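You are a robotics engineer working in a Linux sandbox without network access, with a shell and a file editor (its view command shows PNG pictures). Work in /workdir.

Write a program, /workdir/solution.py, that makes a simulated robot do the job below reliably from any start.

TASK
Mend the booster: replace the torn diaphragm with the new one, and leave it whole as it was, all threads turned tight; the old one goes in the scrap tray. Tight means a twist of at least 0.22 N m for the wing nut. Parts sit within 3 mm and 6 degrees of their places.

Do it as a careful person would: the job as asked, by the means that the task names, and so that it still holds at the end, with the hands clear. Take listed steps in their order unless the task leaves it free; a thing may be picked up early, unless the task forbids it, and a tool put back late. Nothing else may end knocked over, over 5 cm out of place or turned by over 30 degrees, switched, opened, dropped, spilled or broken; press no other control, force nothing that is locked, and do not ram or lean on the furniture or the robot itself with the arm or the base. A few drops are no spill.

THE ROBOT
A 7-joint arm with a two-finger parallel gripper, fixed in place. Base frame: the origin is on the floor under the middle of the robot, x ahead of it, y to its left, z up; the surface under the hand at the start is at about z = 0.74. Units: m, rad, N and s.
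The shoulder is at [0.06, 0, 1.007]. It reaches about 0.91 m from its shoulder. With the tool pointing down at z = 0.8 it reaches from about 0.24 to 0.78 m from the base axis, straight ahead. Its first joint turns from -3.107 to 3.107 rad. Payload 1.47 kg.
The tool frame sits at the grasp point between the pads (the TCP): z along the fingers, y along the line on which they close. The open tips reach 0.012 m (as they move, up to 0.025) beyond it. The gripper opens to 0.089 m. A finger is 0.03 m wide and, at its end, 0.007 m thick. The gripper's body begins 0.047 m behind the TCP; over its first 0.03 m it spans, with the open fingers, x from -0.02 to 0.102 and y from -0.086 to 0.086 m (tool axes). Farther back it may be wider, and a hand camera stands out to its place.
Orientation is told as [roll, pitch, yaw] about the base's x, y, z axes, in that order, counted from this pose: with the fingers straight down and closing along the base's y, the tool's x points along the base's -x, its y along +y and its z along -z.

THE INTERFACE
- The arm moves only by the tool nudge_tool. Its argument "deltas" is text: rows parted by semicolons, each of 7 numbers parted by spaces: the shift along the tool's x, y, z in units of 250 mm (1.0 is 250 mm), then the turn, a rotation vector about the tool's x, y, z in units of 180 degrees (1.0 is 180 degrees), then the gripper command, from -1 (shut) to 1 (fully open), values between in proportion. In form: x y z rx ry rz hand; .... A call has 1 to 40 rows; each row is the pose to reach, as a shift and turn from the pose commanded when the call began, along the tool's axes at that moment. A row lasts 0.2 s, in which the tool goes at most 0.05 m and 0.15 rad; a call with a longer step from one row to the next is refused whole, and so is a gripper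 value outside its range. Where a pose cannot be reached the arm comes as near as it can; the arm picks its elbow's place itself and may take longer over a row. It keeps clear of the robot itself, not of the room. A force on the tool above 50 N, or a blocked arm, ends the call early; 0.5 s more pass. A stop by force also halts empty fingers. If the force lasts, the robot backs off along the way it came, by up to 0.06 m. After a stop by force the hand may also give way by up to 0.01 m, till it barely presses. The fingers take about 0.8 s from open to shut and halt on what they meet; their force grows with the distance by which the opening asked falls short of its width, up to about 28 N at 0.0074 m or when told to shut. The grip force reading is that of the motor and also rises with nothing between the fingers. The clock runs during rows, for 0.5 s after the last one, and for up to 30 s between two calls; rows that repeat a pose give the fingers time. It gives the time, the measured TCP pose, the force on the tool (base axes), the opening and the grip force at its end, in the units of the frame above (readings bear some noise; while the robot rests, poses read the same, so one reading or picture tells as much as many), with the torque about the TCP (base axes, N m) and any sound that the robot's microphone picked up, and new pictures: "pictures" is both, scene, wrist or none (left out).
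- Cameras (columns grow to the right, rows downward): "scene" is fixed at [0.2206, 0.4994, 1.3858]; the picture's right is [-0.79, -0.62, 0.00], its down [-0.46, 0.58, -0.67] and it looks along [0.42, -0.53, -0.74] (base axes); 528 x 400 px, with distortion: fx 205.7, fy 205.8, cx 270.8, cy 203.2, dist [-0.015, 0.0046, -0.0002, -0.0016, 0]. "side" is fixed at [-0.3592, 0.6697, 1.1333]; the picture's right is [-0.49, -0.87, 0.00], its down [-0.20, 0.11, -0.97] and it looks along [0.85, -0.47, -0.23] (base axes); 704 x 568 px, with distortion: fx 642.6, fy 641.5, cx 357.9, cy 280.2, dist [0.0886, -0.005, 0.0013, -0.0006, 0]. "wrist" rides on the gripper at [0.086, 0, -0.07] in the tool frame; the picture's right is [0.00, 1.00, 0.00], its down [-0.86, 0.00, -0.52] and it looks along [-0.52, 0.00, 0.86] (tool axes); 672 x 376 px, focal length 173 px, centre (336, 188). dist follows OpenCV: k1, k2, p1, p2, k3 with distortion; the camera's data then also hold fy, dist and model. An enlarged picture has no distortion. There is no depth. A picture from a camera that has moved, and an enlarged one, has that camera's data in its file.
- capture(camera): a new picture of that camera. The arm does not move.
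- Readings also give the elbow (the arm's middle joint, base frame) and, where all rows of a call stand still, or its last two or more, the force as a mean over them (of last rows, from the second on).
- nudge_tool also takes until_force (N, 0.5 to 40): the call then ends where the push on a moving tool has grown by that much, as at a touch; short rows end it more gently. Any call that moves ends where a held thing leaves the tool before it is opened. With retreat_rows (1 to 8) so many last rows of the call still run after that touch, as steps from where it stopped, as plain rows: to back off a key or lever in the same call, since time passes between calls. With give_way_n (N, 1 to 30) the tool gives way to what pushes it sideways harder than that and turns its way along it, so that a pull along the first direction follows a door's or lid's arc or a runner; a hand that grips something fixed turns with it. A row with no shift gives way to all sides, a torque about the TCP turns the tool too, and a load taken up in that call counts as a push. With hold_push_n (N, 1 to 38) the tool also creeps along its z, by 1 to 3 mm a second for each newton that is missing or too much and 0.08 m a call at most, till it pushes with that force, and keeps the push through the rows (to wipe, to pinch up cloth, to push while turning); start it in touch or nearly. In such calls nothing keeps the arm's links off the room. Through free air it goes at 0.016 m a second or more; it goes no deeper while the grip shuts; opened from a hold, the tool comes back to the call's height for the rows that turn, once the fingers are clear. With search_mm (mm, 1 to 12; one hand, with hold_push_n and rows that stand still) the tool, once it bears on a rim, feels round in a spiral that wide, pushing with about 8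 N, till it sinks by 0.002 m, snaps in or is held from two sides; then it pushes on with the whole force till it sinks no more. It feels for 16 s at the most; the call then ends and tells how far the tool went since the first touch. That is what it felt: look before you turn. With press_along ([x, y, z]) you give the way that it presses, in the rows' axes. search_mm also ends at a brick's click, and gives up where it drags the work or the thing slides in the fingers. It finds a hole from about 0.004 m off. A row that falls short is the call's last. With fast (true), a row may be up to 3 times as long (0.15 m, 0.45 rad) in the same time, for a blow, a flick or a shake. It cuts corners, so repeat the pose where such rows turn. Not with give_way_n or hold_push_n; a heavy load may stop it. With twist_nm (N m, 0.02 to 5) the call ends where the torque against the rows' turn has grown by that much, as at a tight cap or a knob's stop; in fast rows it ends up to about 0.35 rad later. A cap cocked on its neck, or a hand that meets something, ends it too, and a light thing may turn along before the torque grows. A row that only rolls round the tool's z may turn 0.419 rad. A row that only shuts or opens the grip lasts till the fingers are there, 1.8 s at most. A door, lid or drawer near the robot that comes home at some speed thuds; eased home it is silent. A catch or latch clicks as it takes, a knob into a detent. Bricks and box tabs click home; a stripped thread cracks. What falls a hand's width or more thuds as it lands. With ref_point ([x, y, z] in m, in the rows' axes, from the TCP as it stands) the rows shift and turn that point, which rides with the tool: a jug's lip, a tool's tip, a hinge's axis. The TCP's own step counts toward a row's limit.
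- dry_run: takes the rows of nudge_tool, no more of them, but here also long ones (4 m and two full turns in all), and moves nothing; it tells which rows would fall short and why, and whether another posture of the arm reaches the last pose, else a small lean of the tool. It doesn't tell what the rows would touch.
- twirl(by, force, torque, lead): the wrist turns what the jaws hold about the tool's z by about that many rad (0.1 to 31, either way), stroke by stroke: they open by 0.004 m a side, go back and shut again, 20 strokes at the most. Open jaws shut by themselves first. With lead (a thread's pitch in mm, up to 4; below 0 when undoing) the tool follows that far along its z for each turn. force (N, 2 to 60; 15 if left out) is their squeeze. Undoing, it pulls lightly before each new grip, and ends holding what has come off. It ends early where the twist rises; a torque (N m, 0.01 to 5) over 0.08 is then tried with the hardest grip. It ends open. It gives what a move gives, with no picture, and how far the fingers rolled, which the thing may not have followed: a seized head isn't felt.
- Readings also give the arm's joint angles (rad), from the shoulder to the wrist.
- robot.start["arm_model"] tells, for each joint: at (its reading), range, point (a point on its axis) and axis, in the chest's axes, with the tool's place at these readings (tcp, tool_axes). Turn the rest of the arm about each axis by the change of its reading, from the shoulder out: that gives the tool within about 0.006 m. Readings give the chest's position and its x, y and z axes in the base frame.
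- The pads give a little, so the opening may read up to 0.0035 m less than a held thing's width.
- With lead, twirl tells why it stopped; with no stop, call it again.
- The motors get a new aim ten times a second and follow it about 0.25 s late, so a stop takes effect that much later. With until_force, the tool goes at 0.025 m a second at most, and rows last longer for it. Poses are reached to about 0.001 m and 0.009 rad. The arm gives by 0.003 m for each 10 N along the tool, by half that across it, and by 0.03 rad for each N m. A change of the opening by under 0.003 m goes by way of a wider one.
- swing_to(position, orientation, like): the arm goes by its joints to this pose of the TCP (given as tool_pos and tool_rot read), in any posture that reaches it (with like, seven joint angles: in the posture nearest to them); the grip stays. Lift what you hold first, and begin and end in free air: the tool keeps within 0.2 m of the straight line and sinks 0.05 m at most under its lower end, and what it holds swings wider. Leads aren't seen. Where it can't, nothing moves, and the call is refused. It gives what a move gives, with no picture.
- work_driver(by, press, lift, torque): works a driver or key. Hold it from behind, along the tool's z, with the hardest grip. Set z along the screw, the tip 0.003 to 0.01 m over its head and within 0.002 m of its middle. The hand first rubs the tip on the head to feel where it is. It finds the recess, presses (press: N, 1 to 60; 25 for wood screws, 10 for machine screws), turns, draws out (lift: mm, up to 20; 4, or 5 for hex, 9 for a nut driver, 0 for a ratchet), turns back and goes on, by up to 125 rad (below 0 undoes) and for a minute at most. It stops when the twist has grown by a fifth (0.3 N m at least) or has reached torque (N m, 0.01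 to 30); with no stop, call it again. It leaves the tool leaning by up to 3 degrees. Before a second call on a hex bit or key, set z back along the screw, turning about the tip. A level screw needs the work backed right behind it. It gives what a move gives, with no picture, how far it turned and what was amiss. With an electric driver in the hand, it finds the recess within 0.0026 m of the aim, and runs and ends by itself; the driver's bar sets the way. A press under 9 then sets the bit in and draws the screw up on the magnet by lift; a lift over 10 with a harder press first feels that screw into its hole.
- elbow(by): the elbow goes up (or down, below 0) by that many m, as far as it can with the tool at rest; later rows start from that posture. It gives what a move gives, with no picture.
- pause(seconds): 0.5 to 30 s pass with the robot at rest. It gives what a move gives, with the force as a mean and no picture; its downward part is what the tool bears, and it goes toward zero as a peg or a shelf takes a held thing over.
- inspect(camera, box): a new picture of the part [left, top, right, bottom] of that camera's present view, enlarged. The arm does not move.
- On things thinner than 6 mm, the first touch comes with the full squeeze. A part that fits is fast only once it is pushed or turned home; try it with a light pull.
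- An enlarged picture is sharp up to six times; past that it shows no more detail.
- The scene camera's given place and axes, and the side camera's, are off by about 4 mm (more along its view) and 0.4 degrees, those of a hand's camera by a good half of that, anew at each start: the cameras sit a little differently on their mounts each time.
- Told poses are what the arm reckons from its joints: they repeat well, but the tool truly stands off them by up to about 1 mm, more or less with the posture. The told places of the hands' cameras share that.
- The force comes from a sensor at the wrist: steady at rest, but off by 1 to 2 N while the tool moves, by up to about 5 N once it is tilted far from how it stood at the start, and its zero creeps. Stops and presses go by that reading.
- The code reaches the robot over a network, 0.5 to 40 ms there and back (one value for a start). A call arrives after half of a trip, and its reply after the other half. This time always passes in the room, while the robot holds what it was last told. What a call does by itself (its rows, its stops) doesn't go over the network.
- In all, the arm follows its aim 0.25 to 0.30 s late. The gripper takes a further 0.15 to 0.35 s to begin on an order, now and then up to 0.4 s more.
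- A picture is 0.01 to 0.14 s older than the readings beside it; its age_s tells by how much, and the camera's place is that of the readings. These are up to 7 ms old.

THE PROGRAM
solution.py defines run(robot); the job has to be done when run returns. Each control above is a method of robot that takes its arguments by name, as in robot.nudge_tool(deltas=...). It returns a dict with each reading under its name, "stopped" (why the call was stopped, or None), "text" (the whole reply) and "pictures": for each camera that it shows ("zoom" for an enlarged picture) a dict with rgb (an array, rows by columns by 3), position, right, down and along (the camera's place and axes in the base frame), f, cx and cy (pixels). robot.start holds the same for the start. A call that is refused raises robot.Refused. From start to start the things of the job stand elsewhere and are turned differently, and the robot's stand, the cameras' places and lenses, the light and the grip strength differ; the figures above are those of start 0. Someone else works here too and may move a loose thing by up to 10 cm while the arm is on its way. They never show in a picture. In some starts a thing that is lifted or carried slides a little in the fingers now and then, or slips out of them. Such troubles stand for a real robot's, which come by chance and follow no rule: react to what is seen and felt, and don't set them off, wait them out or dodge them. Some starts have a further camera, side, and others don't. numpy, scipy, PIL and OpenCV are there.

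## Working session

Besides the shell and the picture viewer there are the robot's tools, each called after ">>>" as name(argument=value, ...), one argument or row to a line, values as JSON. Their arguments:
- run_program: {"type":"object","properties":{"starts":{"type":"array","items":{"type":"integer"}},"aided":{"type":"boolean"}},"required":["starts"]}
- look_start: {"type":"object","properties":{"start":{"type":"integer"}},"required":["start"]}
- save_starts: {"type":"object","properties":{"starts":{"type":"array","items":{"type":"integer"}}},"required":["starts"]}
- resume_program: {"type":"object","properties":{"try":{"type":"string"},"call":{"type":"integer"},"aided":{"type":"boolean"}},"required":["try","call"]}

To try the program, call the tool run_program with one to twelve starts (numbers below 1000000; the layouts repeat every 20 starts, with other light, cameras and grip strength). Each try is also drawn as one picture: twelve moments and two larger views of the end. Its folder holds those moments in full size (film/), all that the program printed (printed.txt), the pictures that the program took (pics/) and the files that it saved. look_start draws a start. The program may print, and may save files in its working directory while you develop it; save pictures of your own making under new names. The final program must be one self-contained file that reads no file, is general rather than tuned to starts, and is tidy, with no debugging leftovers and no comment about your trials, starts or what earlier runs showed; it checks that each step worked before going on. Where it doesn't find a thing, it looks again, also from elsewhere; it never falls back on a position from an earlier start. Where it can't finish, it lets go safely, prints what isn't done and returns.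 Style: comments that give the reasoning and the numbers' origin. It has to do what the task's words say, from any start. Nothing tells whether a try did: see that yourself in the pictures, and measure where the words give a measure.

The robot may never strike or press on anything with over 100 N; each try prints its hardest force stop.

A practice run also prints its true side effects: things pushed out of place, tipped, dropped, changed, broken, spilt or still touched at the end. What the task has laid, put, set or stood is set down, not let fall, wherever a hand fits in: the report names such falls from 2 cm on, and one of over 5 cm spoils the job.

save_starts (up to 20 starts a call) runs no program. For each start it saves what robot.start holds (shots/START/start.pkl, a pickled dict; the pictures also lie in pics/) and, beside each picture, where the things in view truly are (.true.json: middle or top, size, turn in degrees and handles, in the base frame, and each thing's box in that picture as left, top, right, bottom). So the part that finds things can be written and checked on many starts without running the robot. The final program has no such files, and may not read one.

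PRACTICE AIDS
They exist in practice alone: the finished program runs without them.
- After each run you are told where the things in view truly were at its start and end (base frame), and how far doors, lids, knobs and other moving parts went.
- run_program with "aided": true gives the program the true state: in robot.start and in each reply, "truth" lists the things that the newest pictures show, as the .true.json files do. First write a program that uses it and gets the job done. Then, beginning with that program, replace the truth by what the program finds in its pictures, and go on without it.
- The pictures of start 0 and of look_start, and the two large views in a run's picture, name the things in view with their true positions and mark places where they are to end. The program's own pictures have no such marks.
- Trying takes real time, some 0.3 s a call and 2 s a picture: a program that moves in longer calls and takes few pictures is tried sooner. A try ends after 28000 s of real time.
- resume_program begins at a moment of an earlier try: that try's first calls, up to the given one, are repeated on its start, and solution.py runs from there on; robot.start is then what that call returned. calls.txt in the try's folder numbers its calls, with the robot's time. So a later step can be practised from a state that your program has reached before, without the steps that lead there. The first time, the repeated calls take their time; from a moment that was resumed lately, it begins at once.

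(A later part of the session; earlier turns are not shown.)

```bash
cd /workdir; cat src/d_arm.py; sed -n 1,230p src/e_bench.py
```

```text
# --------------------------------------------------------------------------------------
# The arm.
# --------------------------------------------------------------------------------------

class Trouble(Exception):
    """A step did not work."""


class Arm:
    """Moves the hand. Rows count from the pose last commanded, so that pose is kept, as aim."""

    SHIFT, TURN, ROLL = 0.04, 0.14, 0.40    # per row, a little under the interface's limits
    TOUCH = 6.0                             # N; the reading is off by up to 2 N in motion
    WRIST_ROOM = 2.6                        # of the last joint's 3.05 rad; wrist_at errs by up to 0.4

    def __init__(self, robot):
        self.robot = robot
        self.note(robot.start)
        self.aim, self.grip = self.pose, OPEN
        self.load = None    # the opening at which a part is being held
        model = robot.start["arm_model"]
        _, shoulder, _, elbow, _, wrist, last = np.array(model["point"])
        self.shoulder = shoulder @ np.array(robot.start["chest axes"]) + robot.start["chest position"]
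        self.length = np.linalg.norm(elbow - shoulder) + np.linalg.norm(wrist - elbow)
        flange = -np.array(model["axis"][6])
        self.wrist_up = abs((wrist - model["tcp"]) @ flange)
        self.wrist_back = np.linalg.norm(np.cross(wrist - last, flange))

    def note(self, reply):
        self.pose = pose(*reply["tool_pos"])
        self.pose[:3, :3] = Rotation.from_euler("xyz", reply["tool_rot"]).as_matrix()
        self.force = np.array(reply.get("mean force") or reply["force"])
        self.twist, self.opening = reply["wrist_torque"][2], reply["opening"]
        self.wrist = reply["joint angles"][6]

    def bearing(self, T):
        return np.arctan2(*(T[:2, 3] - self.shoulder[:2])[::-1])

    def wrist_at(self, T):
        """About where the last joint stands at this pose: at 0 the camera points away from the shoulder."""
        return wrap(self.bearing(T) - yaw_of(level(T)) - np.pi)

    def reaches(self, T):
        flange = apply(T, [0, 0, self.wrist_up]) - self.shoulder
        out = np.linalg.norm(np.cross(flange, T[:3, 2]))
        return (out > 0.22 and np.hypot(out - self.wrist_back, flange @ T[:3, 2]) < self.length - 2 * MM
                and abs(self.wrist_at(T)) < self.WRIST_ROOM)

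    def send(self, rows, **options):
        """Run rows of (pose, opening) in one call; True if nothing stopped it."""
        start, lines, before = self.aim, [], np.zeros(3)
        for T, opening in rows:
            six = unstep(inv(start @ FLIP) @ T @ FLIP)
            angle = np.linalg.norm(six[3:])
            if angle > 2 and six[3:] @ before < 0:    # at half a turn, keep to the way round taken so far
                six[3:] *= 1 - 2 * np.pi / angle
            before = six[3:]
            lines.append(" ".join("%.6f" % v for v in (*six[:3] / 0.25, *six[3:] / np.pi, 2 * opening / OPEN - 1)))
        reply = self.robot.nudge_tool(deltas=";".join(lines), **options)
        self.note(reply)
        self.aim, self.grip = rows[-1]
        if reply["stopped"]:
            # A guarded move is straight up or down, and its aim stays on that line.
            self.aim = at_height(start, self.pose[2, 3]) if "row's line" in reply["stopped"] else self.pose
        if self.load and self.opening < self.load - 4 * MM:
            self.load = None
            raise Trouble("the part slipped out of the fingers")
        return not reply["stopped"]

    def follow(self, poses, pace=SHIFT, rest=0, **options):
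        """Go through the poses in rows of at most pace (m); True if nothing stopped the hand."""
        rows, last = [], self.aim
        for T, longest in zip(poses, np.broadcast_to(pace, len(poses))):
            six = unstep(inv(last) @ T)
            n = int(max(np.linalg.norm(six[:3]) / longest, np.linalg.norm(six[3:]) / self.TURN) + 0.999) or 1
            rows += [(last @ step(six * k / n), self.grip) for k in range(1, n + 1)]
            last = T
        # 21 rows turn by less than half a turn, which a row's rotation vector still tells apart.
        calls = [rows[k:k + 21] for k in range(0, len(rows), 21)] if "until_force" not in options else \
            [rows[k:k + 38] for k in range(0, len(rows), 38)]
        calls[-1] = calls[-1] + rows[-1:] * rest
        return all(self.send(call, **options) for call in calls)

    def move(self, *poses):
        """Go through the poses in free air."""
        if not self.follow(poses, rest=1):
            raise Trouble("the hand met something on its way")
        # In free air the hand comes within 1.5 mm of its aim; a larger miss means that the aim was misjudged.
        miss = unstep(inv(self.aim) @ self.pose)
        if np.linalg.norm(miss[:3]) > 2.2 * MM or np.linalg.norm(miss[3:]) > 0.015:
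            self.aim = self.pose

    def settle(self, target):
        """Reach a pose as well as the joints allow: they stick, and then move by about 1 mm."""
        self.move(target)
        for _ in range(2):
            miss = unstep(inv(self.pose) @ target)
            if np.linalg.norm(miss[:2]) < 0.7 * MM and np.linalg.norm(miss[3:]) < 0.008:
                break
            self.move(self.aim @ step(0.7 * miss))

    def line(self, target, count=12):
        """Even steps from the aim to the target, turning the way for which the wrist has room."""
        here = self.wrist + wrap(self.wrist_at(self.aim) - self.wrist)
        turn = wrap(self.bearing(target) - self.bearing(self.aim)) - (self.wrist_at(target) - here)
        lean = unstep(pose(yaw=-turn) @ target @ inv(self.aim)) * [0, 0, 0, 1, 1, 1]
        poses = []
        for share in np.arange(1, count + 1) / count:
            poses.append(pose(yaw=share * turn) @ step(share * lean) @ self.aim)
            poses[-1][:3, 3] = (1 - share) * self.aim[:3, 3] + share * target[:3, 3]
        return poses

    def glide(self, z, force=TOUCH):
        """Go straight up or down to a height, on guard; True if the way was free."""
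        return self.follow([at_height(self.aim, z)], pace=5 * MM, until_force=force)

    def touch_down(self, z, beyond=9 * MM):
        """Go down to where a touch is due at height z, the last of it slowly; True if something was touched."""
        near = min(z + 3 * MM, self.aim[2, 3])
        return not self.follow([at_height(self.aim, near), at_height(self.aim, z - beyond)],
                               pace=[4 * MM, 1 * MM], until_force=self.TOUCH)

    def feel_in(self):
        """Have the robot feel for the hole that the held part has just missed; True if the part sank in."""
        down = (self.aim @ FLIP)[:3, :3].T @ [0, 0, -1]
        if not self.send([(self.aim, self.grip)] * 30, hold_push_n=8, search_mm=3.5, press_along=down.tolist()):
            return True
        self.aim = self.pose
        self.move(raised(self.aim, 8 * MM))
        return False

        """Open or shut the fingers; such a row lasts till they are there."""
        if opening > 0:
            self.load = None
        if abs(opening - self.grip) > 0.5 * MM:
            self.send([(self.aim, min(opening, OPEN))] * 3)

    def rolls(self, start, angle, rise, opening):
        """Rows that turn the hand about its own axis (above 0: anticlockwise from above) as it rises."""
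        n = int(abs(angle) / self.ROLL) + 1
        return [(raised(start @ pose(yaw=angle * k / n), rise * k / n), opening) for k in range(1, n + 1)]
# --------------------------------------------------------------------------------------
# What stands where.
# --------------------------------------------------------------------------------------

SURE = 0.4       # in a close picture, more of a thing's outline than this lies on edges
CERTAIN = 0.6    # and no chance likeness gets as much as this


class Lie:
    """A way to rest on the bench, given by where "up" then is in the thing's axes (degrees)."""

    def __init__(self, thing, tilt=0, azimuth=0):
        turn = leaning(-tilt * DEG) @ pose(yaw=-azimuth * DEG)
        self.pose = inv(thing.look.footing(turn)) @ turn if tilt else turn
        self.period = 2 * np.pi if tilt % 180 else thing.period
        self.look = thing.look.seen_from(self.pose)
        if tilt:
            self.look.tints = {}


class Thing:
    """period: the turn after which it looks the same. width, tips: how wide it is where it is
    gripped, across its y, and how high over its underside the fingertips then end (mm).
    askew: other turns (degrees) and shifts along its x (mm) of that grip, for tight corners.
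    falls: its other stable lies. handles: where it can be gripped then, as a point (mm) and an axis."""

    def __init__(self, name, shape, period, width=0, tips=0, askew=(), falls=(), handles=(), look=None):
        self.name, self.shape, self.look, self.period = name, shape, look or shape, period
        self.width, self.tips, self.askew, self.handles = width * MM, tips * MM, askew, handles
        self.lies = [Lie(self)] + [Lie(self, *fall) for fall in falls]
        self.pose = None
        self.seat = None    # its place on the pump

    def grasp(self, turn=0.0, shift=0.0):
        """The hand's pose in the thing's axes."""
        return pose(shift, 0, self.tips + tip_reach(self.width), turn)

    def fallen(self):
        return tilt_of(self.pose) > 35 * DEG

    def on_pump(self):
        return self.seat is not None and gap(self.pose, self.seat) < 6 * MM and not self.fallen()

    def seated(self):
        """Whether it sits in its place, well within the task's 3 mm and 6 degrees."""
        return np.linalg.norm((self.pose - self.seat)[:3, 3]) < 2.8 * MM and tilt_of(self.pose) < 4 * DEG


class Bench:
    """A map of the bench round the pump: where bare wood was seen, and where something else."""

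    CELL, COLUMNS, ROWS = 6 * MM, 151, 111

    def __init__(self, pump, shoulder):
        self.origin = pump @ pose(-self.CELL * (self.COLUMNS // 2), -self.CELL * (self.ROWS // 2))
        self.cells = apply(self.origin, grid(range(self.ROWS), range(self.COLUMNS), [0])[:, [1, 0, 2]] * self.CELL)
        self.near = np.linalg.norm(self.cells - pump[:3, 3], axis=1) < 0.2
        self.ahead = np.sign(apply(inv(pump), shoulder)[1])    # the way along the pump's y to the robot
        self.front = self.ahead * apply(inv(pump), self.cells)[:, 1] > 0.1
        self.looks, self.oddness = np.zeros((2, len(self.cells)))
        self.bare, self.taken = np.zeros((2, len(self.cells)), bool)
        self.top = np.ones(len(self.cells), bool)

    def note(self, view, blockers):
        far = np.linalg.norm(self.cells - view.camera[:3, 3], axis=1)
        seen = far < 0.55
        seen[seen] = view.free_sight(self.cells[seen], blockers)
        if (seen & self.near).sum() < 300:
            return
        # Most of what lies near the pump is bench. Its hue, unlike its brightness, outlasts shadows.
        hue = np.diff(np.log(sample(view.smooth, view.project(self.cells)[None])[0] + 5), axis=1)
        wood = np.median(hue[seen & self.near], axis=0)
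        # Grey things have an oddness of 2. The grain's streaks differ most in their share of blue.
        oddness = (np.abs(hue / wood - 1) * [2, 1]).max(1).clip(0, 2.5)
        weight = seen / far ** 2
        self.looks, self.oddness = self.looks + weight, self.oddness + weight * oddness
        odd = self.as_image(self.oddness > 1.1 * self.looks)
        self.bare = (self.looks > 0) & (cv2.morphologyEx(odd, cv2.MORPH_OPEN, np.ones((3, 3))).ravel() == 0)
        # Holes in the bare wood as small as the pump's foot belong to the bench's top.
        framed = np.pad(self.as_image(self.bare), 14)
        self.top = cv2.morphologyEx(framed, cv2.MORPH_CLOSE, np.ones((27, 27)))[14:-14, 14:-14].ravel() > 0
        # Only what is wide can be tall, and what shows on the robot's side is the floor beyond the edge.
        self.taken = (cv2.morphologyEx(odd, cv2.MORPH_OPEN, np.ones((5, 5))).ravel() > 0) & ~self.front

    def as_image(self, mask):
        return mask.reshape(self.ROWS, self.COLUMNS).astype(np.uint8)

    def depth_in(self, mask, points):
        """How far inside the marked cells each point lies, seen from above."""
        depth = cv2.distanceTransform(self.as_image(mask), cv2.DIST_L2, 3) * self.CELL
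        return sample(depth, apply(inv(self.origin), points)[None, :, :2] / self.CELL)[0]

    def covers(self, points):
        return sample(self.as_image(self.top), apply(inv(self.origin), points)[None, :, :2] / self.CELL)[0] > 0

    def headroom(self, points, things):
        """How far the points stay from unknown things, taken to rise as steeply as the leaflet (1.4 in 1)."""
        unknown = self.taken.copy()
        for thing in things:
            unknown &= np.hypot(*(self.cells - thing.pose[:3, 3])[:, :2].T) > thing.shape.radius + 15 * MM
        depth = self.depth_in(unknown, points) - self.depth_in(~unknown, points)
        return np.maximum((points[:, 2] - self.origin[2, 3]) / 1.4 - depth, -depth).min()


def distance(shape, T, other, U):
    """About how far apart two shapes are; below 0 where they overlap."""
    apart = gap(T, U) - sum(np.hypot(*(V[:2, :3] @ s.corners.T)).max() for s, V in ((shape, T), (other, U)))
    if apart > 0.03:
        return apart
    return min(other.distance(apply(inv(U) @ T, shape.points)).min(),
               shape.distance(apply(inv(T) @ U, other.points)).min())


class Scene:
    """Finds things with the hand camera, and takes the hand among them."""

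    def __init__(self, robot):
        self.robot, self.arm = robot, Arm(robot)
        self.picture = robot.start["pictures"]["wrist"]
        camera = pose(*self.picture["position"])
        camera[:3, :3] = Rotation.from_matrix(np.array([self.picture[k] for k in ("right", "down", "along")]).T).as_matrix()
        self.mount = inv(self.arm.pose) @ camera
        # The gripper's grey body fills the bottom of every picture and tells the colour cast.
        grey = np.median(self.picture["rgb"][335:370, 230:440], axis=(0, 1))
        self.white = grey / grey.mean()

        # The fingertips end about 2 mm over whatever the part rests on, or over the head's dome.
        self.body = Thing("pump", BODY, np.pi)
        self.tray = Thing("scrap tray", TRAY, np.pi, look=TRAY_OUTLINE)
        x, y, z = np.eye(3)
        disc = dict(falls=[(180, 0), (90, 0)], handles=[((0, 0, 12), z)])
        self.old = Thing("torn diaphragm", OLD_DIAPHRAGM, 120 * DEG, 52, 9, **disc)
        self.new = Thing("new diaphragm", NEW_DIAPHRAGM, 120 * DEG, 52, 9, **disc)
        self.plate = Thing("valve plate", PLATE, np.pi, 52, 2, grid((-40, -20, 20, 40), [0]),
                           [(180, 0), (90, 70), (90, 110)], [((0, 0, 7), z)])
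        self.head = Thing("pump head", HEAD, 2 * np.pi, 28, 24, grid((30, 60, 90, 120, 150), [0]),
                          [(180, 0), (132, 42), (132, 138)], [((0, 37, 9.7), y), ((0, -37, 9.7), y), ((0, 0, 27), z)])
        self.bar = Thing("clamp bar", BAR, np.pi, 20, 2, grid([0], (-36, -18, 18, 36)), [(90, 90)])
        self.nuts = [Thing(name + " wing nut", NUT, np.pi, 14.4, 2.5, (), [(180, 0), (92, 72), (92, 108), (116, 90)],
                           [((0, 0, 16), z), ((0, 0, 5), z)]) for name in ("first", "second")]
        self.things = [self.body, self.tray, self.old, self.new, self.plate, self.head, self.bar, *self.nuts]
        self.held = None       # the thing in the hand
        self.in_hand = None    # its pose in the hand's axes
        self.bench = None
        self.wary = False      # after trouble, a fair likeness at the expected place is not enough

    # ---- moving ----

    def standing(self, *but):
        return [t for t in self.things if t.pose is not None and t is not self.held and t not in but]

    def level_of(self, height_mm=0):
        return self.body.pose[2, 3] + height_mm * MM

    def clearance(self, hand, opening, *but):
        """How far the hand, coming straight down to this pose, stays from everything but those things."""
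        shape, others = hand_shape(round(opening / MM), True), self.standing(*but)
        return min(self.bench.headroom(apply(hand, shape.points), self.standing()),
                   *(distance(shape, raised(hand, up), t.shape, t.pose) for t in others for up in (0, 0.03, 0.06)))

    def hang(self, hand):
        """How far the fingertips or the held part reach below the TCP."""
        points = hand_shape(0, False).corners
        if self.held:
            points = np.vstack([points, apply(self.in_hand, self.held.shape.corners)])
        return -(points @ hand[2, :3]).min()

    def aloft(self, hand):
        """The pose, raised if need be to where the hand is free to move about.

        That is 15 mm over the nuts near the pump, and lower where knuckles and camera clear it."""
        free = np.interp(gap(hand, self.body.pose), [0.125, 0.21], [183, 60])
        return at_height(hand, max(hand[2, 3], self.level_of(free) + self.hang(hand)))

    def travel(self, target, opening=None):
        """Go up, across and down, each in a call of its own lest the lagging arm cut the corners."""
        arm = self.arm
        if gap(arm.aim, target) > 12 * MM or np.linalg.norm(unstep(inv(arm.aim) @ target)[3:]) > 0.2:
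            if self.aloft(arm.aim)[2, 3] > arm.aim[2, 3] + MM:
                arm.move(self.aloft(arm.aim))
            if opening is not None:
                arm.grip = opening
            arm.move(*map(self.aloft, arm.line(self.aloft(target))))
        if opening is not None:
            arm.set_grip(opening)
        if np.abs(arm.aim - target).max() > 0.2 * MM:
            arm.move(target)

    def come_up(self):
        """Go straight up till the hand is free to move about, and stand it upright there."""
        self.arm.move(self.aloft(self.arm.aim))
        if tilt_of(self.arm.aim) > 10 * DEG:
            self.arm.move(self.aloft(level(self.arm.aim)))

    def handy_yaws(self, place):
        """The two yaws at which the jaws close across the line of the studs, the easier for the wrist first."""
        yaws = yaw_of(self.body.pose) + np.array([0, np.pi])
        return sorted(yaws, key=lambda yaw: abs(self.arm.wrist_at(pose(*place[:3], yaw))))

    # ---- seeing ----

    def view(self, picture):
        return View(picture, self.arm.pose, self.arm.opening, self.mount, self.white)

    def wide_view(self):
        return self.view(self.robot.capture(camera="wrist")["pictures"]["wrist"])

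    def close_view(self, shape, T, margin):
        """An enlarged picture of a shape and what lies within margin of it."""
        points = apply(T, shape.corners[:, None] + margin * np.vstack([np.eye(3), -np.eye(3)])).reshape(-1, 3)
        points = apply(inv(self.arm.pose @ self.mount), points)
        at = self.picture["f"] * points[:, :2] / np.maximum(points[:, 2:], 0.01) + [self.picture["cx"], self.picture["cy"]]
        size = np.array(self.picture["rgb"].shape[1::-1])
        low, high = np.clip([at.min(0), at.max(0)], 0, size)
        half = size * np.clip(((high - low) / size).max(), 0.2, 1) / 2    # enlarged five times at most
        middle = np.clip((low + high) / 2, half, size - half)
        box = [int(v) for v in np.r_[middle - half, middle + half]]
        return self.view(self.robot.inspect(camera="wrist", box=box)["pictures"]["zoom"])

    def blockers(self, *but):
        placed = [(t.shape, t.pose) for t in self.standing(*but)]
        if self.held and self.held not in but:
            placed.append((self.held.shape, self.arm.pose @ self.in_hand))
        return placed

    def around(self, thing, T):
        """The things that may hide this one at T."""
        return [(shape, U) for shape, U in self.blockers(thing) if gap(T, U) < 0.16]

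    def measure(self, thing, T, slack, least=SURE):
```

```bash
cd /workdir; sed -n 230,440p src/e_bench.py
```

```text
    def measure(self, thing, T, slack, least=SURE):
        """Look from here for the thing within slack of T; if it is there, note its pose."""
        view = self.close_view(thing.shape, T, max(slack[:3]) + 3 * MM)
        T, support = view.locate(thing.look, T, slack, self.around(thing, T))
        if support > least:
            thing.pose = T
        return support > least

    def go_over(self, thing, T, turn=0.0):
        """Take the hand to where its camera has a good view of the thing; True if the arm gets there."""
        top = apply(T, thing.shape.corners)[:, 2].max()
        place = np.r_[T[:2, 3], top + 0.04 + self.hang(np.eye(4))]
        hand = self.aloft(pose(*place, self.handy_yaws(place)[0] + turn))
        # What lies at the end of the arm's reach is looked at from a little nearer.
        inward = np.r_[self.arm.shoulder[:2] - place[:2], 0]
        for share in np.arange(0, 0.2, 0.02):
            if self.arm.reaches(pose(*share * inward) @ hand):
                self.travel(pose(*share * inward) @ hand, None if self.held else OPEN)
                return True
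        return False

    def vantages(self):
        """Wide pictures: from here, then from above the pump, before it and to either side."""
        yield self.wide_view()
        for x, y in ((0, 0.04), (0.17, 0.1), (-0.17, 0.1)):
            place = apply(self.body.pose, [x, self.bench.ahead * y, 0.23])
            for yaw in self.handy_yaws(place):
                if self.arm.reaches(pose(*place, yaw)):
                    self.travel(pose(*place, yaw), None if self.held else OPEN)
                    yield self.wide_view()

    def plausible(self, thing, T):
        """Whether the thing can be there: over its seat, or else clear of the other things."""
        if thing.seat is not None and gap(T, thing.seat) < 12 * MM and T[2, 3] > thing.seat[2, 3] - 4 * MM:
            return True
        return all(self.tray in (t, thing) or distance(thing.shape, T, t.shape, t.pose) > -6 * MM
                   and np.linalg.norm((T - t.pose)[:3, 3]) > 12 * MM for t in self.standing(thing))

    def sightings(self, thing, view, lies):
        """Where the thing seems to lie in a wide picture, the likeliest place first."""
        pitch, found = min(0.15 * thing.shape.radius, 8 * MM), []
        places = self.body.pose @ step(grid(span(0.42, pitch), span(0.28, pitch), [0], [0], [0], [0]))
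        places = places[self.bench.covers(places[:, :3, 3])]
        for t in self.standing(thing, self.tray, self.body):
            places = places[np.linalg.norm(places[:, :3, 3] - t.pose[:3, 3], axis=1) > 0.5 * t.shape.radius]
        for lie in lies:
            turns = step(grid([0], [0], [0], [0], [0], np.arange(0, lie.period - 0.01, 15 * DEG)))
            for T in view.candidates(lie.look, (places[:, None] @ turns).reshape(-1, 4, 4), pitch, 5):
                T, support = view.locate(lie.look, T, [pitch, pitch, 0, 0, 0, 10 * DEG], tries=2)
                if support > SURE and self.plausible(thing, T @ lie.pose):
                    found.append((T, support))
        return sorted(found, key=score, reverse=True)

    def guesses(self, thing):
        """Where to look closely for a lost thing: places, each with its slack and the lies to try."""
        anyhow = [12 * MM, 12 * MM, 0, 0, 0, np.pi]
        if thing.pose is not None:
            yield thing.shape.footing(thing.pose), anyhow, thing.lies
        if thing.seat is not None and (thing.pose is None or gap(thing.pose, thing.seat) < 0.08):
            # What falls from the fingers over its seat can land on it, or stick anywhere on the way down.
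            yield raised(thing.seat, 6.5 * MM * (thing in (self.old, self.new))), anyhow, thing.lies
            spin = 3 * DEG if thing in (self.plate, self.head, self.bar) else np.pi
            for z in np.arange(thing.seat[2, 3] + 8 * MM, self.level_of(STUD_TOP + 10), 20 * MM):
                yield at_height(thing.seat, z), [5 * MM, 5 * MM, 10 * MM, 10 * DEG, 14 * DEG, spin], thing.lies[:1]
        sighted = (T for view in self.vantages() for lies in (thing.lies[:1], thing.lies[1:])
                   for T, _ in self.sightings(thing, view, lies)[:3])
        for T in apart(sighted, 8 * MM):
            yield T, anyhow, thing.lies

    def recognise(self, thing, place, slack, lies):
        """Look closely at a place for the thing in any of those lies; gives its pose and how well that fits."""
        if not self.go_over(thing, place):
            return place, 0.0
        views, around, found = [self.close_view(thing.shape, place, 20 * MM)], self.around(thing, place), []

        def judged(lie, T, support, *_):
            # A small piece of an outline fits almost anywhere.
            seen = min(view.share_seen(lie.look, T, around) for view in views)
            return T, support * min(seen / 0.6, 1) * self.plausible(thing, T @ lie.pose), lie

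        for lie in lies:
            found.append(judged(lie, *views[0].locate(lie.look, place, np.minimum(slack, lie.period / 2), around)))
            if found[0][1] > CERTAIN or thing is self.tray:
                return found[0][:2]
        T, support, lie = max(found, key=score)
        if support < CERTAIN:    # it may lie on the pump's foot or in the tray, or lean on something
            leant = views[0].locate(lie.look, T, [10 * MM, 10 * MM, 7 * MM, 14 * DEG, 14 * DEG, 15 * DEG], around)
            T, support, _ = max(found + [judged(lie, *leant)], key=score)
        # One picture tells little about depth and tilt, so a second one from another side has to agree.
        if support < SURE or not any(self.go_over(thing, T @ lie.pose, turn * DEG) for turn in (90, -90)):
            return T @ lie.pose, 0.0
        views.append(self.close_view(thing.shape, T @ lie.pose, 10 * MM))
        near = [5 * MM] * 3 + [7 * DEG] * 3
        T, support, _ = max((judged(lie, *fit(lie.look, views, U, near, 3 * MM, around))
                             for U in (T, views[1].locate(lie.look, T, near, around)[0])), key=score)
        return T @ lie.pose, support

    def find(self, thing):
        """Measure where the thing is now: where it was last seen, or else anywhere about the pump."""
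        last, best = thing.pose, (None, SURE)
        if last is not None and not thing.fallen() and self.plausible(thing, last) and self.go_over(thing, last):
            spin = 3 * DEG if thing in (self.plate, self.head, self.bar) else thing.period / 2
            slack = [3 * MM, 3 * MM, 0, 0, 0, spin] if thing.on_pump() else [8 * MM, 8 * MM, 0, 0, 0, 15 * DEG]
            if self.measure(thing, last, slack, CERTAIN if self.wary else SURE):
                best = thing.pose, 1.0
        for guess in self.guesses(thing) if best[1] < CERTAIN else ():
            best = max(best, self.recognise(thing, *guess), key=score)
            if best[1] > CERTAIN:
                break
        thing.pose = best[0]
        if thing.pose is None:
            raise Trouble("the %s is nowhere to be seen" % thing.name)
        if last is not None and not thing.fallen():
            # Of the turns that look alike, it most likely has the one nearest to its last.
            change = yaw_of(level(thing.pose)) - yaw_of(level(last))
            thing.pose = thing.pose @ pose(yaw=wrap(change, thing.period) - change)

    # ---- the first look round ----

    def spot_pump(self):
        """Find the pump roughly: in the first picture, or else from places along an arc before the robot."""
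        arm, surface = self.arm, 0.74    # the task gives the bench's height roughly
        anywhere = step(grid(np.arange(0, 0.85, 0.008), span(0.8, 0.008), [surface], [0], [0], span(82.5, 15)[1:] * DEG))
        view = self.view(self.picture)
        for bearing in (0.0, 0.8, -0.8, None):
            found = [view.locate(WHOLE_PUMP, T, [12 * MM, 12 * MM, 0, 0, 0, 15 * DEG])
                     for T in view.candidates(WHOLE_PUMP, anywhere, 0.008, 4)]
            yield from (T for T, support in sorted(found, key=score, reverse=True)[:2] if support > SURE)
            if bearing is not None:
                place = arm.shoulder[:2] + 0.38 * np.array([np.cos(bearing), np.sin(bearing)])
                arm.move(at_height(arm.aim, surface + 0.38))
                arm.move(*arm.line(pose(*place, surface + 0.38, bearing - 2.0)))
                view = self.wide_view()

    def calibrate(self, rough):
        """Measure the pump and the camera's mount, which is some mm off; gives wide pictures on the way.

        An error of the mount turns with the hand and the pump does not, so opposite views part the two."""
        arm, close, wide, found = self.arm, [], [], []
        self.body.pose = rough
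        easy, other = self.handy_yaws(rough[:3, 3])
        across = arm.bearing(rough) - np.pi
        for yaw, ahead in ((other, 0), (across, 0), (easy, 0.07), (easy, 0)):
            hand = pose(*rough[:2, 3], self.level_of(225), yaw) @ pose(ahead)
            if not arm.reaches(hand):
                continue
            self.travel(hand, OPEN)
            view = self.close_view(WHOLE_PUMP, rough, 8 * MM)
            T, support = view.locate(WHOLE_PUMP, rough, [12 * MM, 12 * MM, 8 * MM, 0, 0, 4 * DEG])
            if support > SURE:
                close.append(view)
                found.append(T)
            elif not close:
                return None
            if not ahead:
                wide.append(self.wide_view())
        if len(close) < 3:
            return None
        # The pump as seen = the pump, less the mount's error; heights stay mixed up till the touch below.
        equations = np.vstack([np.c_[np.eye(3), -view.hand[:3, :2]] for view in close])
        answer = np.linalg.lstsq(equations, np.concatenate([T[:3, 3] for T in found]), rcond=None)[0]
        pump, self.mount = pose(*answer[:3], yaw_of(found[-1])), pose(*answer[3:]) @ self.mount

        # The shut fingers, turned to pass between the nuts, feel the bar's height.
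        self.body.pose = pump
        bar_top = self.level_of(SEATS["nut"]) + tip_reach(0)
        yaw = min(yaw_of(pump) + np.array([-0.5, 0.5]) * np.pi, key=lambda y: abs(arm.wrist_at(pose(*pump[:3, 3], y))))
        self.travel(pose(*pump[:2, 3], bar_top + 0.04, yaw), 0.0)
        if not arm.touch_down(bar_top + 6 * MM, beyond=16 * MM):
            return None
        lift = arm.pose[2, 3] - bar_top
        pump, self.mount = raised(pump, lift), raised(self.mount, lift)
        arm.move(raised(arm.aim, 0.05))

        for view in close + wide:
            view.camera = view.hand @ self.mount
        self.body.pose, support, correction = fit(WHOLE_PUMP, close, pump, [2 * MM, 2 * MM, 0, 0, 0, DEG], 1.5 * MM,
                                                  mount_slack=[2 * MM] * 3 + [0.3 * DEG] * 3)
        self.mount = self.mount @ correction
        for view in close + wide:
            view.camera = view.hand @ self.mount
        # The pump's y is to point along the head's red barb.
        heads = np.array([self.body.pose @ pose(z=SEATS["head"] * MM, yaw=yaw) for yaw in (0, np.pi)])
        self.body.pose = self.body.pose @ pose(yaw=np.pi * sum(v.tint_match(HEAD, heads) for v in close).argmax())
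        return wide if support > SURE else None

    def survey(self):
        """Find the pump, the tray and the new diaphragm, and map the bench."""
        told_mount = self.mount
        for rough in self.spot_pump():
            self.mount = told_mount
            views = self.calibrate(rough)
            if views:
                break
        else:
            self.body.pose = None
            raise Trouble("the pump is nowhere to be seen")
        for thing, seat in ((self.old, "diaphragm"), (self.plate, "plate"), (self.head, "head"), (self.bar, "bar")):
            thing.pose = thing.seat = self.body.pose @ pose(z=SEATS[seat] * MM)
        for nut, side in zip(self.nuts, (-1, 1)):
            nut.pose = nut.seat = self.body.pose @ pose(side * STUD * MM, 0, SEATS["nut"] * MM)
        self.bench = Bench(self.body.pose, self.arm.shoulder)
        for thing in (self.tray, self.new):
            found = [f for view in views for f in self.sightings(thing, view, thing.lies[:1])]
            if found:
                thing.pose = max(found, key=score)[0]
            else:
                self.find(thing)
        self.new.seat = self.old.seat
        for view in views:
            self.bench.note(view, self.blockers())
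```

```bash
cd /workdir; sed -n 1,290p src/f_job.py
```

```text
# --------------------------------------------------------------------------------------
# The job.
# --------------------------------------------------------------------------------------

PITCH = 1.0 * MM         # of the studs' thread
THREAD_TOP = 152.1       # a nut slides down the stud's plain tip to this height (mm), and takes the thread there
NUT_ROOM = 46 * MM       # the opening at which the fingers turn past the wings, which span 36 mm
TIGHT = 0.33             # N m: the task's 0.22, 0.03 that even a running nut takes, and twice the readings' scatter
PAD = 15.5 * MM          # half a finger's width
LEANS = np.arange(-38, 81, 2) * DEG    # at -38 degrees the camera is 8 mm over the fingertips


class Job(Scene):

    # ---- taking things ----

    def best_grasp(self, thing):
        """The grasp with the most room and the least turning: the hand's pose in the thing's axes,
        the opening to come down with, and whether the thing can be put in place from that grasp."""
        arm, options = self.arm, []
        easy = self.handy_yaws(thing.pose[:3, 3])[0]
        plain = [(turn, 0, True) for turn in range(0, 180, 15 if thing in (self.old, self.new) else 180)]
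        for (turn, shift, proper), flip in itertools.product(plain + [(*g, False) for g in thing.askew], (0, 180)):
            grasp = thing.grasp((turn + flip) * DEG, shift * MM)
            hand = level(thing.pose) @ grasp
            if arm.reaches(hand):
                cost = abs(wrap(yaw_of(hand) - easy)) + 10 * (not proper)
                if thing is self.new:    # between the studs the palm has most room when it stands across their line
                    cost += 3 * abs(wrap(turn * DEG, 60 * DEG))
                options += [(cost + extra, grasp, thing.width + spare * MM, proper) for spare, extra in ((20, 0), (9, 1))]
        most, best = -MM, None
        for _, grasp, opening, proper in sorted(options, key=lambda option: option[0]):
            if most > (MM if thing.on_pump() or not proper else 6 * MM):
                break
            room = self.clearance(level(thing.pose) @ grasp, opening, thing)
            if room > most + MM:
                most, best = room, (grasp, opening, proper)
        if best is None:
            raise Trouble("the hand has no room to take the %s" % thing.name)
        return best

    def shut_on(self, thing):
        self.arm.set_grip(0)
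        if abs(self.arm.opening - thing.width) > 3 * MM:
            raise Trouble("the fingers missed the %s" % thing.name)

    def pick_up(self, thing):
        """Grip the upright thing and lift it clear; True if it can be put in place from that grip."""
        arm = self.arm
        grasp, opening, proper = self.best_grasp(thing)
        self.travel(self.aloft(level(thing.pose) @ grasp), opening)
        # A last look, from close by: it is the most exact, and someone may have moved the thing meanwhile.
        for _ in range(2):
            seen = thing.pose
            arm.settle(raised(level(seen) @ grasp, thing.shape.corners[:, 2].max() - thing.tips + 8 * MM))
            if not self.measure(thing, seen, [4 * MM, 4 * MM, 0, 0, 0, 6 * DEG]):
                raise Trouble("the %s is no longer where it was" % thing.name)
            if gap(seen, thing.pose) < 1.5 * MM:
                break
        if not arm.glide((level(thing.pose) @ grasp)[2, 3]):
            raise Trouble("the fingers met something beside the %s" % thing.name)
        self.shut_on(thing)
        if thing in self.nuts and thing.on_pump():
            self.unscrew(thing)
        self.lift(thing)
        self.in_hand[1, 3] = 0    # the jaws have centred the thing between them
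        return proper

    def lift(self, thing):
        arm = self.arm
        self.held, arm.load, self.in_hand = thing, arm.opening, inv(arm.pose) @ thing.pose
        if not arm.glide(self.free_height(thing), force=12):
            raise Trouble("the %s is caught" % thing.name)

    def take(self, thing):
        """Get a proper grip on the thing. If it has fallen over or lies in a tight corner, it is first set right."""
        for _ in range(6):
            self.find(thing)
            if not thing.fallen():
                if self.pick_up(thing):
                    return
                self.park(thing)
            elif self.pick_up_fallen(thing):
                self.turn_over(thing)
            elif abs(tilt_of(thing.pose) - np.pi / 2) < 20 * DEG and thing not in self.nuts:
                self.push_over(thing)
            else:
                break
        raise Trouble("the hand gets no proper grip on the %s" % thing.name)

    def free_height(self, thing):
        """How high the hand must go for the held thing to be off the studs, or just off the bench."""
        if gap(thing.pose, self.body.pose) < 0.05:
            return self.level_of(STUD_TOP + 8) + self.hang(self.arm.aim)
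        return self.arm.aim[2, 3] + 10 * MM

    def check_hold(self):
        """Measure how the held thing lies in the hand. It can slide along the pads and swivel between them."""
        thing, arm = self.held, self.arm
        view = self.close_view(thing.shape, arm.pose @ self.in_hand, 10 * MM)
        near = [(shape, T) for shape, T in self.blockers(thing) if gap(T, arm.pose) < 0.1]
        # The search runs in the hand's axes, about the middle of the pads' hold.
        pads = pose(z=4 * MM - tip_reach(thing.width))
        in_pads = inv(pads) @ self.in_hand
        shape = thing.shape.seen_from(in_pads)
        # A nut turns till its wings meet the pads; what is held by a round side turns freely.
        spin = (1 if thing is self.bar else 22 if thing in self.nuts else 18) * DEG
        T, support = view.locate(shape, arm.pose @ pads, [13 * MM, 0.8 * MM, 10 * MM, 0, 25 * DEG, spin], near, tries=8)
        if support < 0.3:
            raise Trouble("the %s lies oddly in the fingers" % thing.name)
        self.in_hand = inv(arm.pose) @ T @ in_pads

    # ---- putting things ----

    def release(self, spare=9 * MM):
        """Open a little, so as to push nothing aside, and go straight up."""
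        thing, arm = self.held, self.arm
        thing.pose = arm.pose @ self.in_hand
        self.held = None
        arm.set_grip(arm.load + spare)
        self.come_up()

    def set_down(self, target):
        """Lower the held thing onto a surface, and let go once that is felt."""
        arm = self.arm
        self.check_hold()
        hand = target @ inv(self.in_hand)
        self.travel(raised(hand, 25 * MM + max(0, self.level_of(12) - target[2, 3])))
        touched = arm.touch_down(hand[2, 3], beyond=12 * MM)
        if not touched or arm.pose[2, 3] > hand[2, 3] + 8 * MM:
            arm.move(self.aloft(arm.aim))
            return False
        self.release()
        return True

    def spots(self):
        """Points of the bench beside and before the pump, the nearest first."""
        spots = grid(span(0.32, 0.02), self.bench.ahead * np.arange(-0.04, 0.145, 0.02), [0])
        return apply(self.body.pose, sorted(spots, key=np.linalg.norm))

    def has_room(self, thing, T, room):
        """Whether the bench is bare round the thing at T; room is 1 for a comfortable margin."""
        return (self.bench.depth_in(self.bench.bare, apply(T, thing.shape.points)).min() > 15 * MM * room
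                and all(distance(thing.shape, T, t.shape, t.pose) > 30 * MM * room for t in self.standing()))

    def free_places(self, thing):
        """Bare places on the bench for the held thing: roomy ones first, and of those the nearest to the pump."""
        arm = self.arm
        for room, spot in itertools.product((1, 0.5, 0.2), self.spots()):
            for yaw in self.handy_yaws(spot):
                target = pose(*spot, yaw + self.yaw_in_hand())
                hand = target @ inv(self.in_hand)
                again = pose(*spot, yaw) @ thing.grasp()
                if (all(map(arm.reaches, (hand, self.aloft(hand), again))) and self.has_room(thing, target, room)
                        and all(self.clearance(T, thing.width + 20 * MM) > 12 * MM * room for T in (hand, again))):
                    yield target
                    break

    def yaw_in_hand(self):
        """Of the turns of the held thing that its plain grip allows, the one nearest to its present turn."""
        yaw = yaw_of(level(self.in_hand))
        return yaw if self.held in (self.old, self.new) else yaw - wrap(yaw, np.pi)

    def park(self, thing):
        """Set the held thing down on the bench."""
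        if tilt_of(self.in_hand) > 35 * DEG:
            return self.turn_over(thing)
        for target in itertools.islice(apart(self.free_places(thing)), 3):
            self.travel(self.aloft(target @ inv(self.in_hand)))
            if self.set_down(target):
                thing.pose = target
                return
        raise Trouble("there is no free place for the %s" % thing.name)

    def take_off(self, thing):
        if thing not in self.nuts:
            self.bench.note(self.wide_view(), self.blockers())
        self.take(thing)
        self.park(thing)
        self.find(thing)

    def in_tray(self):
        inside = apply(inv(self.tray.pose), self.old.pose[:3, 3])
        return (np.abs(inside) < np.array([42, 27, 8]) * MM).all()

    def scrap(self, thing):
        """Lay the torn diaphragm in the tray, near its middle, the jaws closing the way that has most room."""
        arm = self.arm
        self.take(thing)
        self.find(self.tray)
        options = []
        for x, y, turn in grid((0, -15 * MM, 15 * MM), (0, -12 * MM, 12 * MM), np.arange(8) * np.pi / 4):
            target = self.tray.pose @ pose(x, y, TRAY_FLOOR, turn + yaw_of(level(self.in_hand)))
            hand = target @ inv(self.in_hand)
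            if arm.reaches(hand) and arm.reaches(self.aloft(hand)):
                options.append((np.hypot(x, y) + 0.01 * abs(arm.wrist_at(hand) - arm.wrist), target, hand))
        for _, target, hand in sorted(options, key=lambda option: option[0]):
            if self.clearance(hand, thing.width + 9 * MM) > 3 * MM:
                self.travel(self.aloft(hand))
                if self.set_down(target):
                    thing.pose = target
                    self.find(thing)
                    if self.measure(self.tray, self.tray.pose, [8 * MM, 8 * MM, 0, 0, 0, 8 * DEG]) and self.in_tray():
                        return
                break
        raise Trouble("the torn diaphragm did not get into the tray")

    def seat_pose(self, thing):
        """The thing's place, turned, if its symmetry allows, as suits the hand that holds it."""
        arm = self.arm
        if thing in self.nuts:
            # Screwing starts with the wrist a quarter turn before its middle.
            return pose(*thing.seat[:3, 3], arm.bearing(thing.seat) - np.pi / 2 + yaw_of(level(self.in_hand)))
        turns = np.arange(3) * thing.period if thing is self.new else [0]
        options = [thing.seat @ pose(yaw=turn) for turn in turns]
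        return min(options, key=lambda T: abs(wrap(yaw_of(level(T @ inv(self.in_hand))) - yaw_of(thing.seat), np.pi))
                   + 5 * (not arm.reaches(T @ inv(self.in_hand))))

    def insert(self, thing, entry_mm, seat_mm):
        """Lower the held thing past the height where it must find its way in, down to where it comes to rest."""
        arm = self.arm

        def hand_for(height_mm):
            return at_height(self.seat_pose(thing), self.level_of(height_mm)) @ inv(self.in_hand)

        def hover(height_mm):
            """Aim, and aim again as long as a look shows that the thing has shifted in the fingers."""
            for _ in range(4):
                before = self.in_hand
                arm.settle(hand_for(height_mm))
                self.check_hold()
                if np.abs(apply(self.in_hand - before, thing.shape.corners))[:, :2].max() < 0.8 * MM:
                    break

        self.travel(self.aloft(hand_for(STUD_TOP + 8)))
        for attempt in range(4):
            self.check_hold()
            if self.clearance(hand_for(seat_mm), thing.width + 9 * MM) < -MM:
                break
            if entry_mm < STUD_TOP - 20:
                arm.settle(hand_for(STUD_TOP + 8))
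                if not arm.glide(hand_for(entry_mm + 8)[2, 3]):
                    break
            hover(entry_mm + 8)
            rest, entry = hand_for(seat_mm)[2, 3], hand_for(entry_mm)[2, 3]
            touched = arm.touch_down(entry, beyond=5 * MM)
            if not touched and seat_mm < entry_mm - 15:
                # With one hole on its stud and the other beside it the part tips, and soon it would jam.
                self.check_hold()
                if tilt_of(arm.pose @ self.in_hand) > 4 * DEG:
                    arm.glide(hand_for(STUD_TOP + 8)[2, 3], force=15)
                    continue
            touched = touched or arm.touch_down(rest)
            if touched and arm.pose[2, 3] > rest + 2.5 * MM:
                touched = arm.touch_down(arm.pose[2, 3] - 2 * MM, beyond=5 * MM) or arm.touch_down(rest)
            # A first miss may be due to a late slide, which a new look tells better than groping does.
            if touched and arm.pose[2, 3] > rest + 2.5 * MM and attempt:
                touched = arm.feel_in()
            if touched and arm.pose[2, 3] < rest + 2.5 * MM:
                return
            arm.glide(hand_for(STUD_TOP + 8)[2, 3], force=15)
        raise Trouble("the %s did not go in" % thing.name)

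    def put_on(self, thing):
        """Put the new diaphragm into its recess, or a part onto the studs."""
        self.take(thing)
        seat_mm = (thing.seat[2, 3] - self.level_of()) / MM
        self.insert(thing, seat_mm + 6.5 if thing is self.new else STUD_TOP, seat_mm)
        self.release()
        self.go_over(thing, thing.seat)
        if not (self.measure(thing, thing.pose, [3 * MM, 3 * MM, 3 * MM, 2 * DEG, 2 * DEG, 5 * DEG]) and thing.seated()):
            raise Trouble("the %s does not sit right" % thing.name)

    # ---- things that have fallen over ----
    # The hand grips such a thing while it leans one way, and sets it down while it leans the
    # other way. That turns it by some 107 degrees, and from there it tips onto its underside.

    def pinches(self, thing):
        """The grips on a fallen thing with the jaws closing level: the hand's pose, the width, and how far
        inside the pads' edges the handle lies."""
        T = thing.pose
        points, floor = apply(T, thing.shape.points), thing.shape.lowest(T)
        for (point, axis), lean, x in itertools.product(thing.handles, np.linspace(0, LEANS[0], 4), span(10, 5) * MM):
            at, along = apply(T, np.multiply(point, MM)), T[:3, :3] @ axis
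            yaws = yaw_of(T) + span(180, 15)[1:] * DEG if abs(along[2]) > 0.97 else np.arctan2(along[1], along[0]) + [0, np.pi]
            for yaw in yaws:
                # Leaning pads reach down with a corner only, which is to stay 1.5 mm off the bench.
                tips = pose(*at, yaw) @ leaning(lean) @ pose(x, 0, -7 * MM)
                tips = at_height(tips, max(tips[2, 3], floor + 1.5 * MM - PAD * np.sin(lean)))
                inside = apply(inv(tips), np.vstack([at, points]))
```

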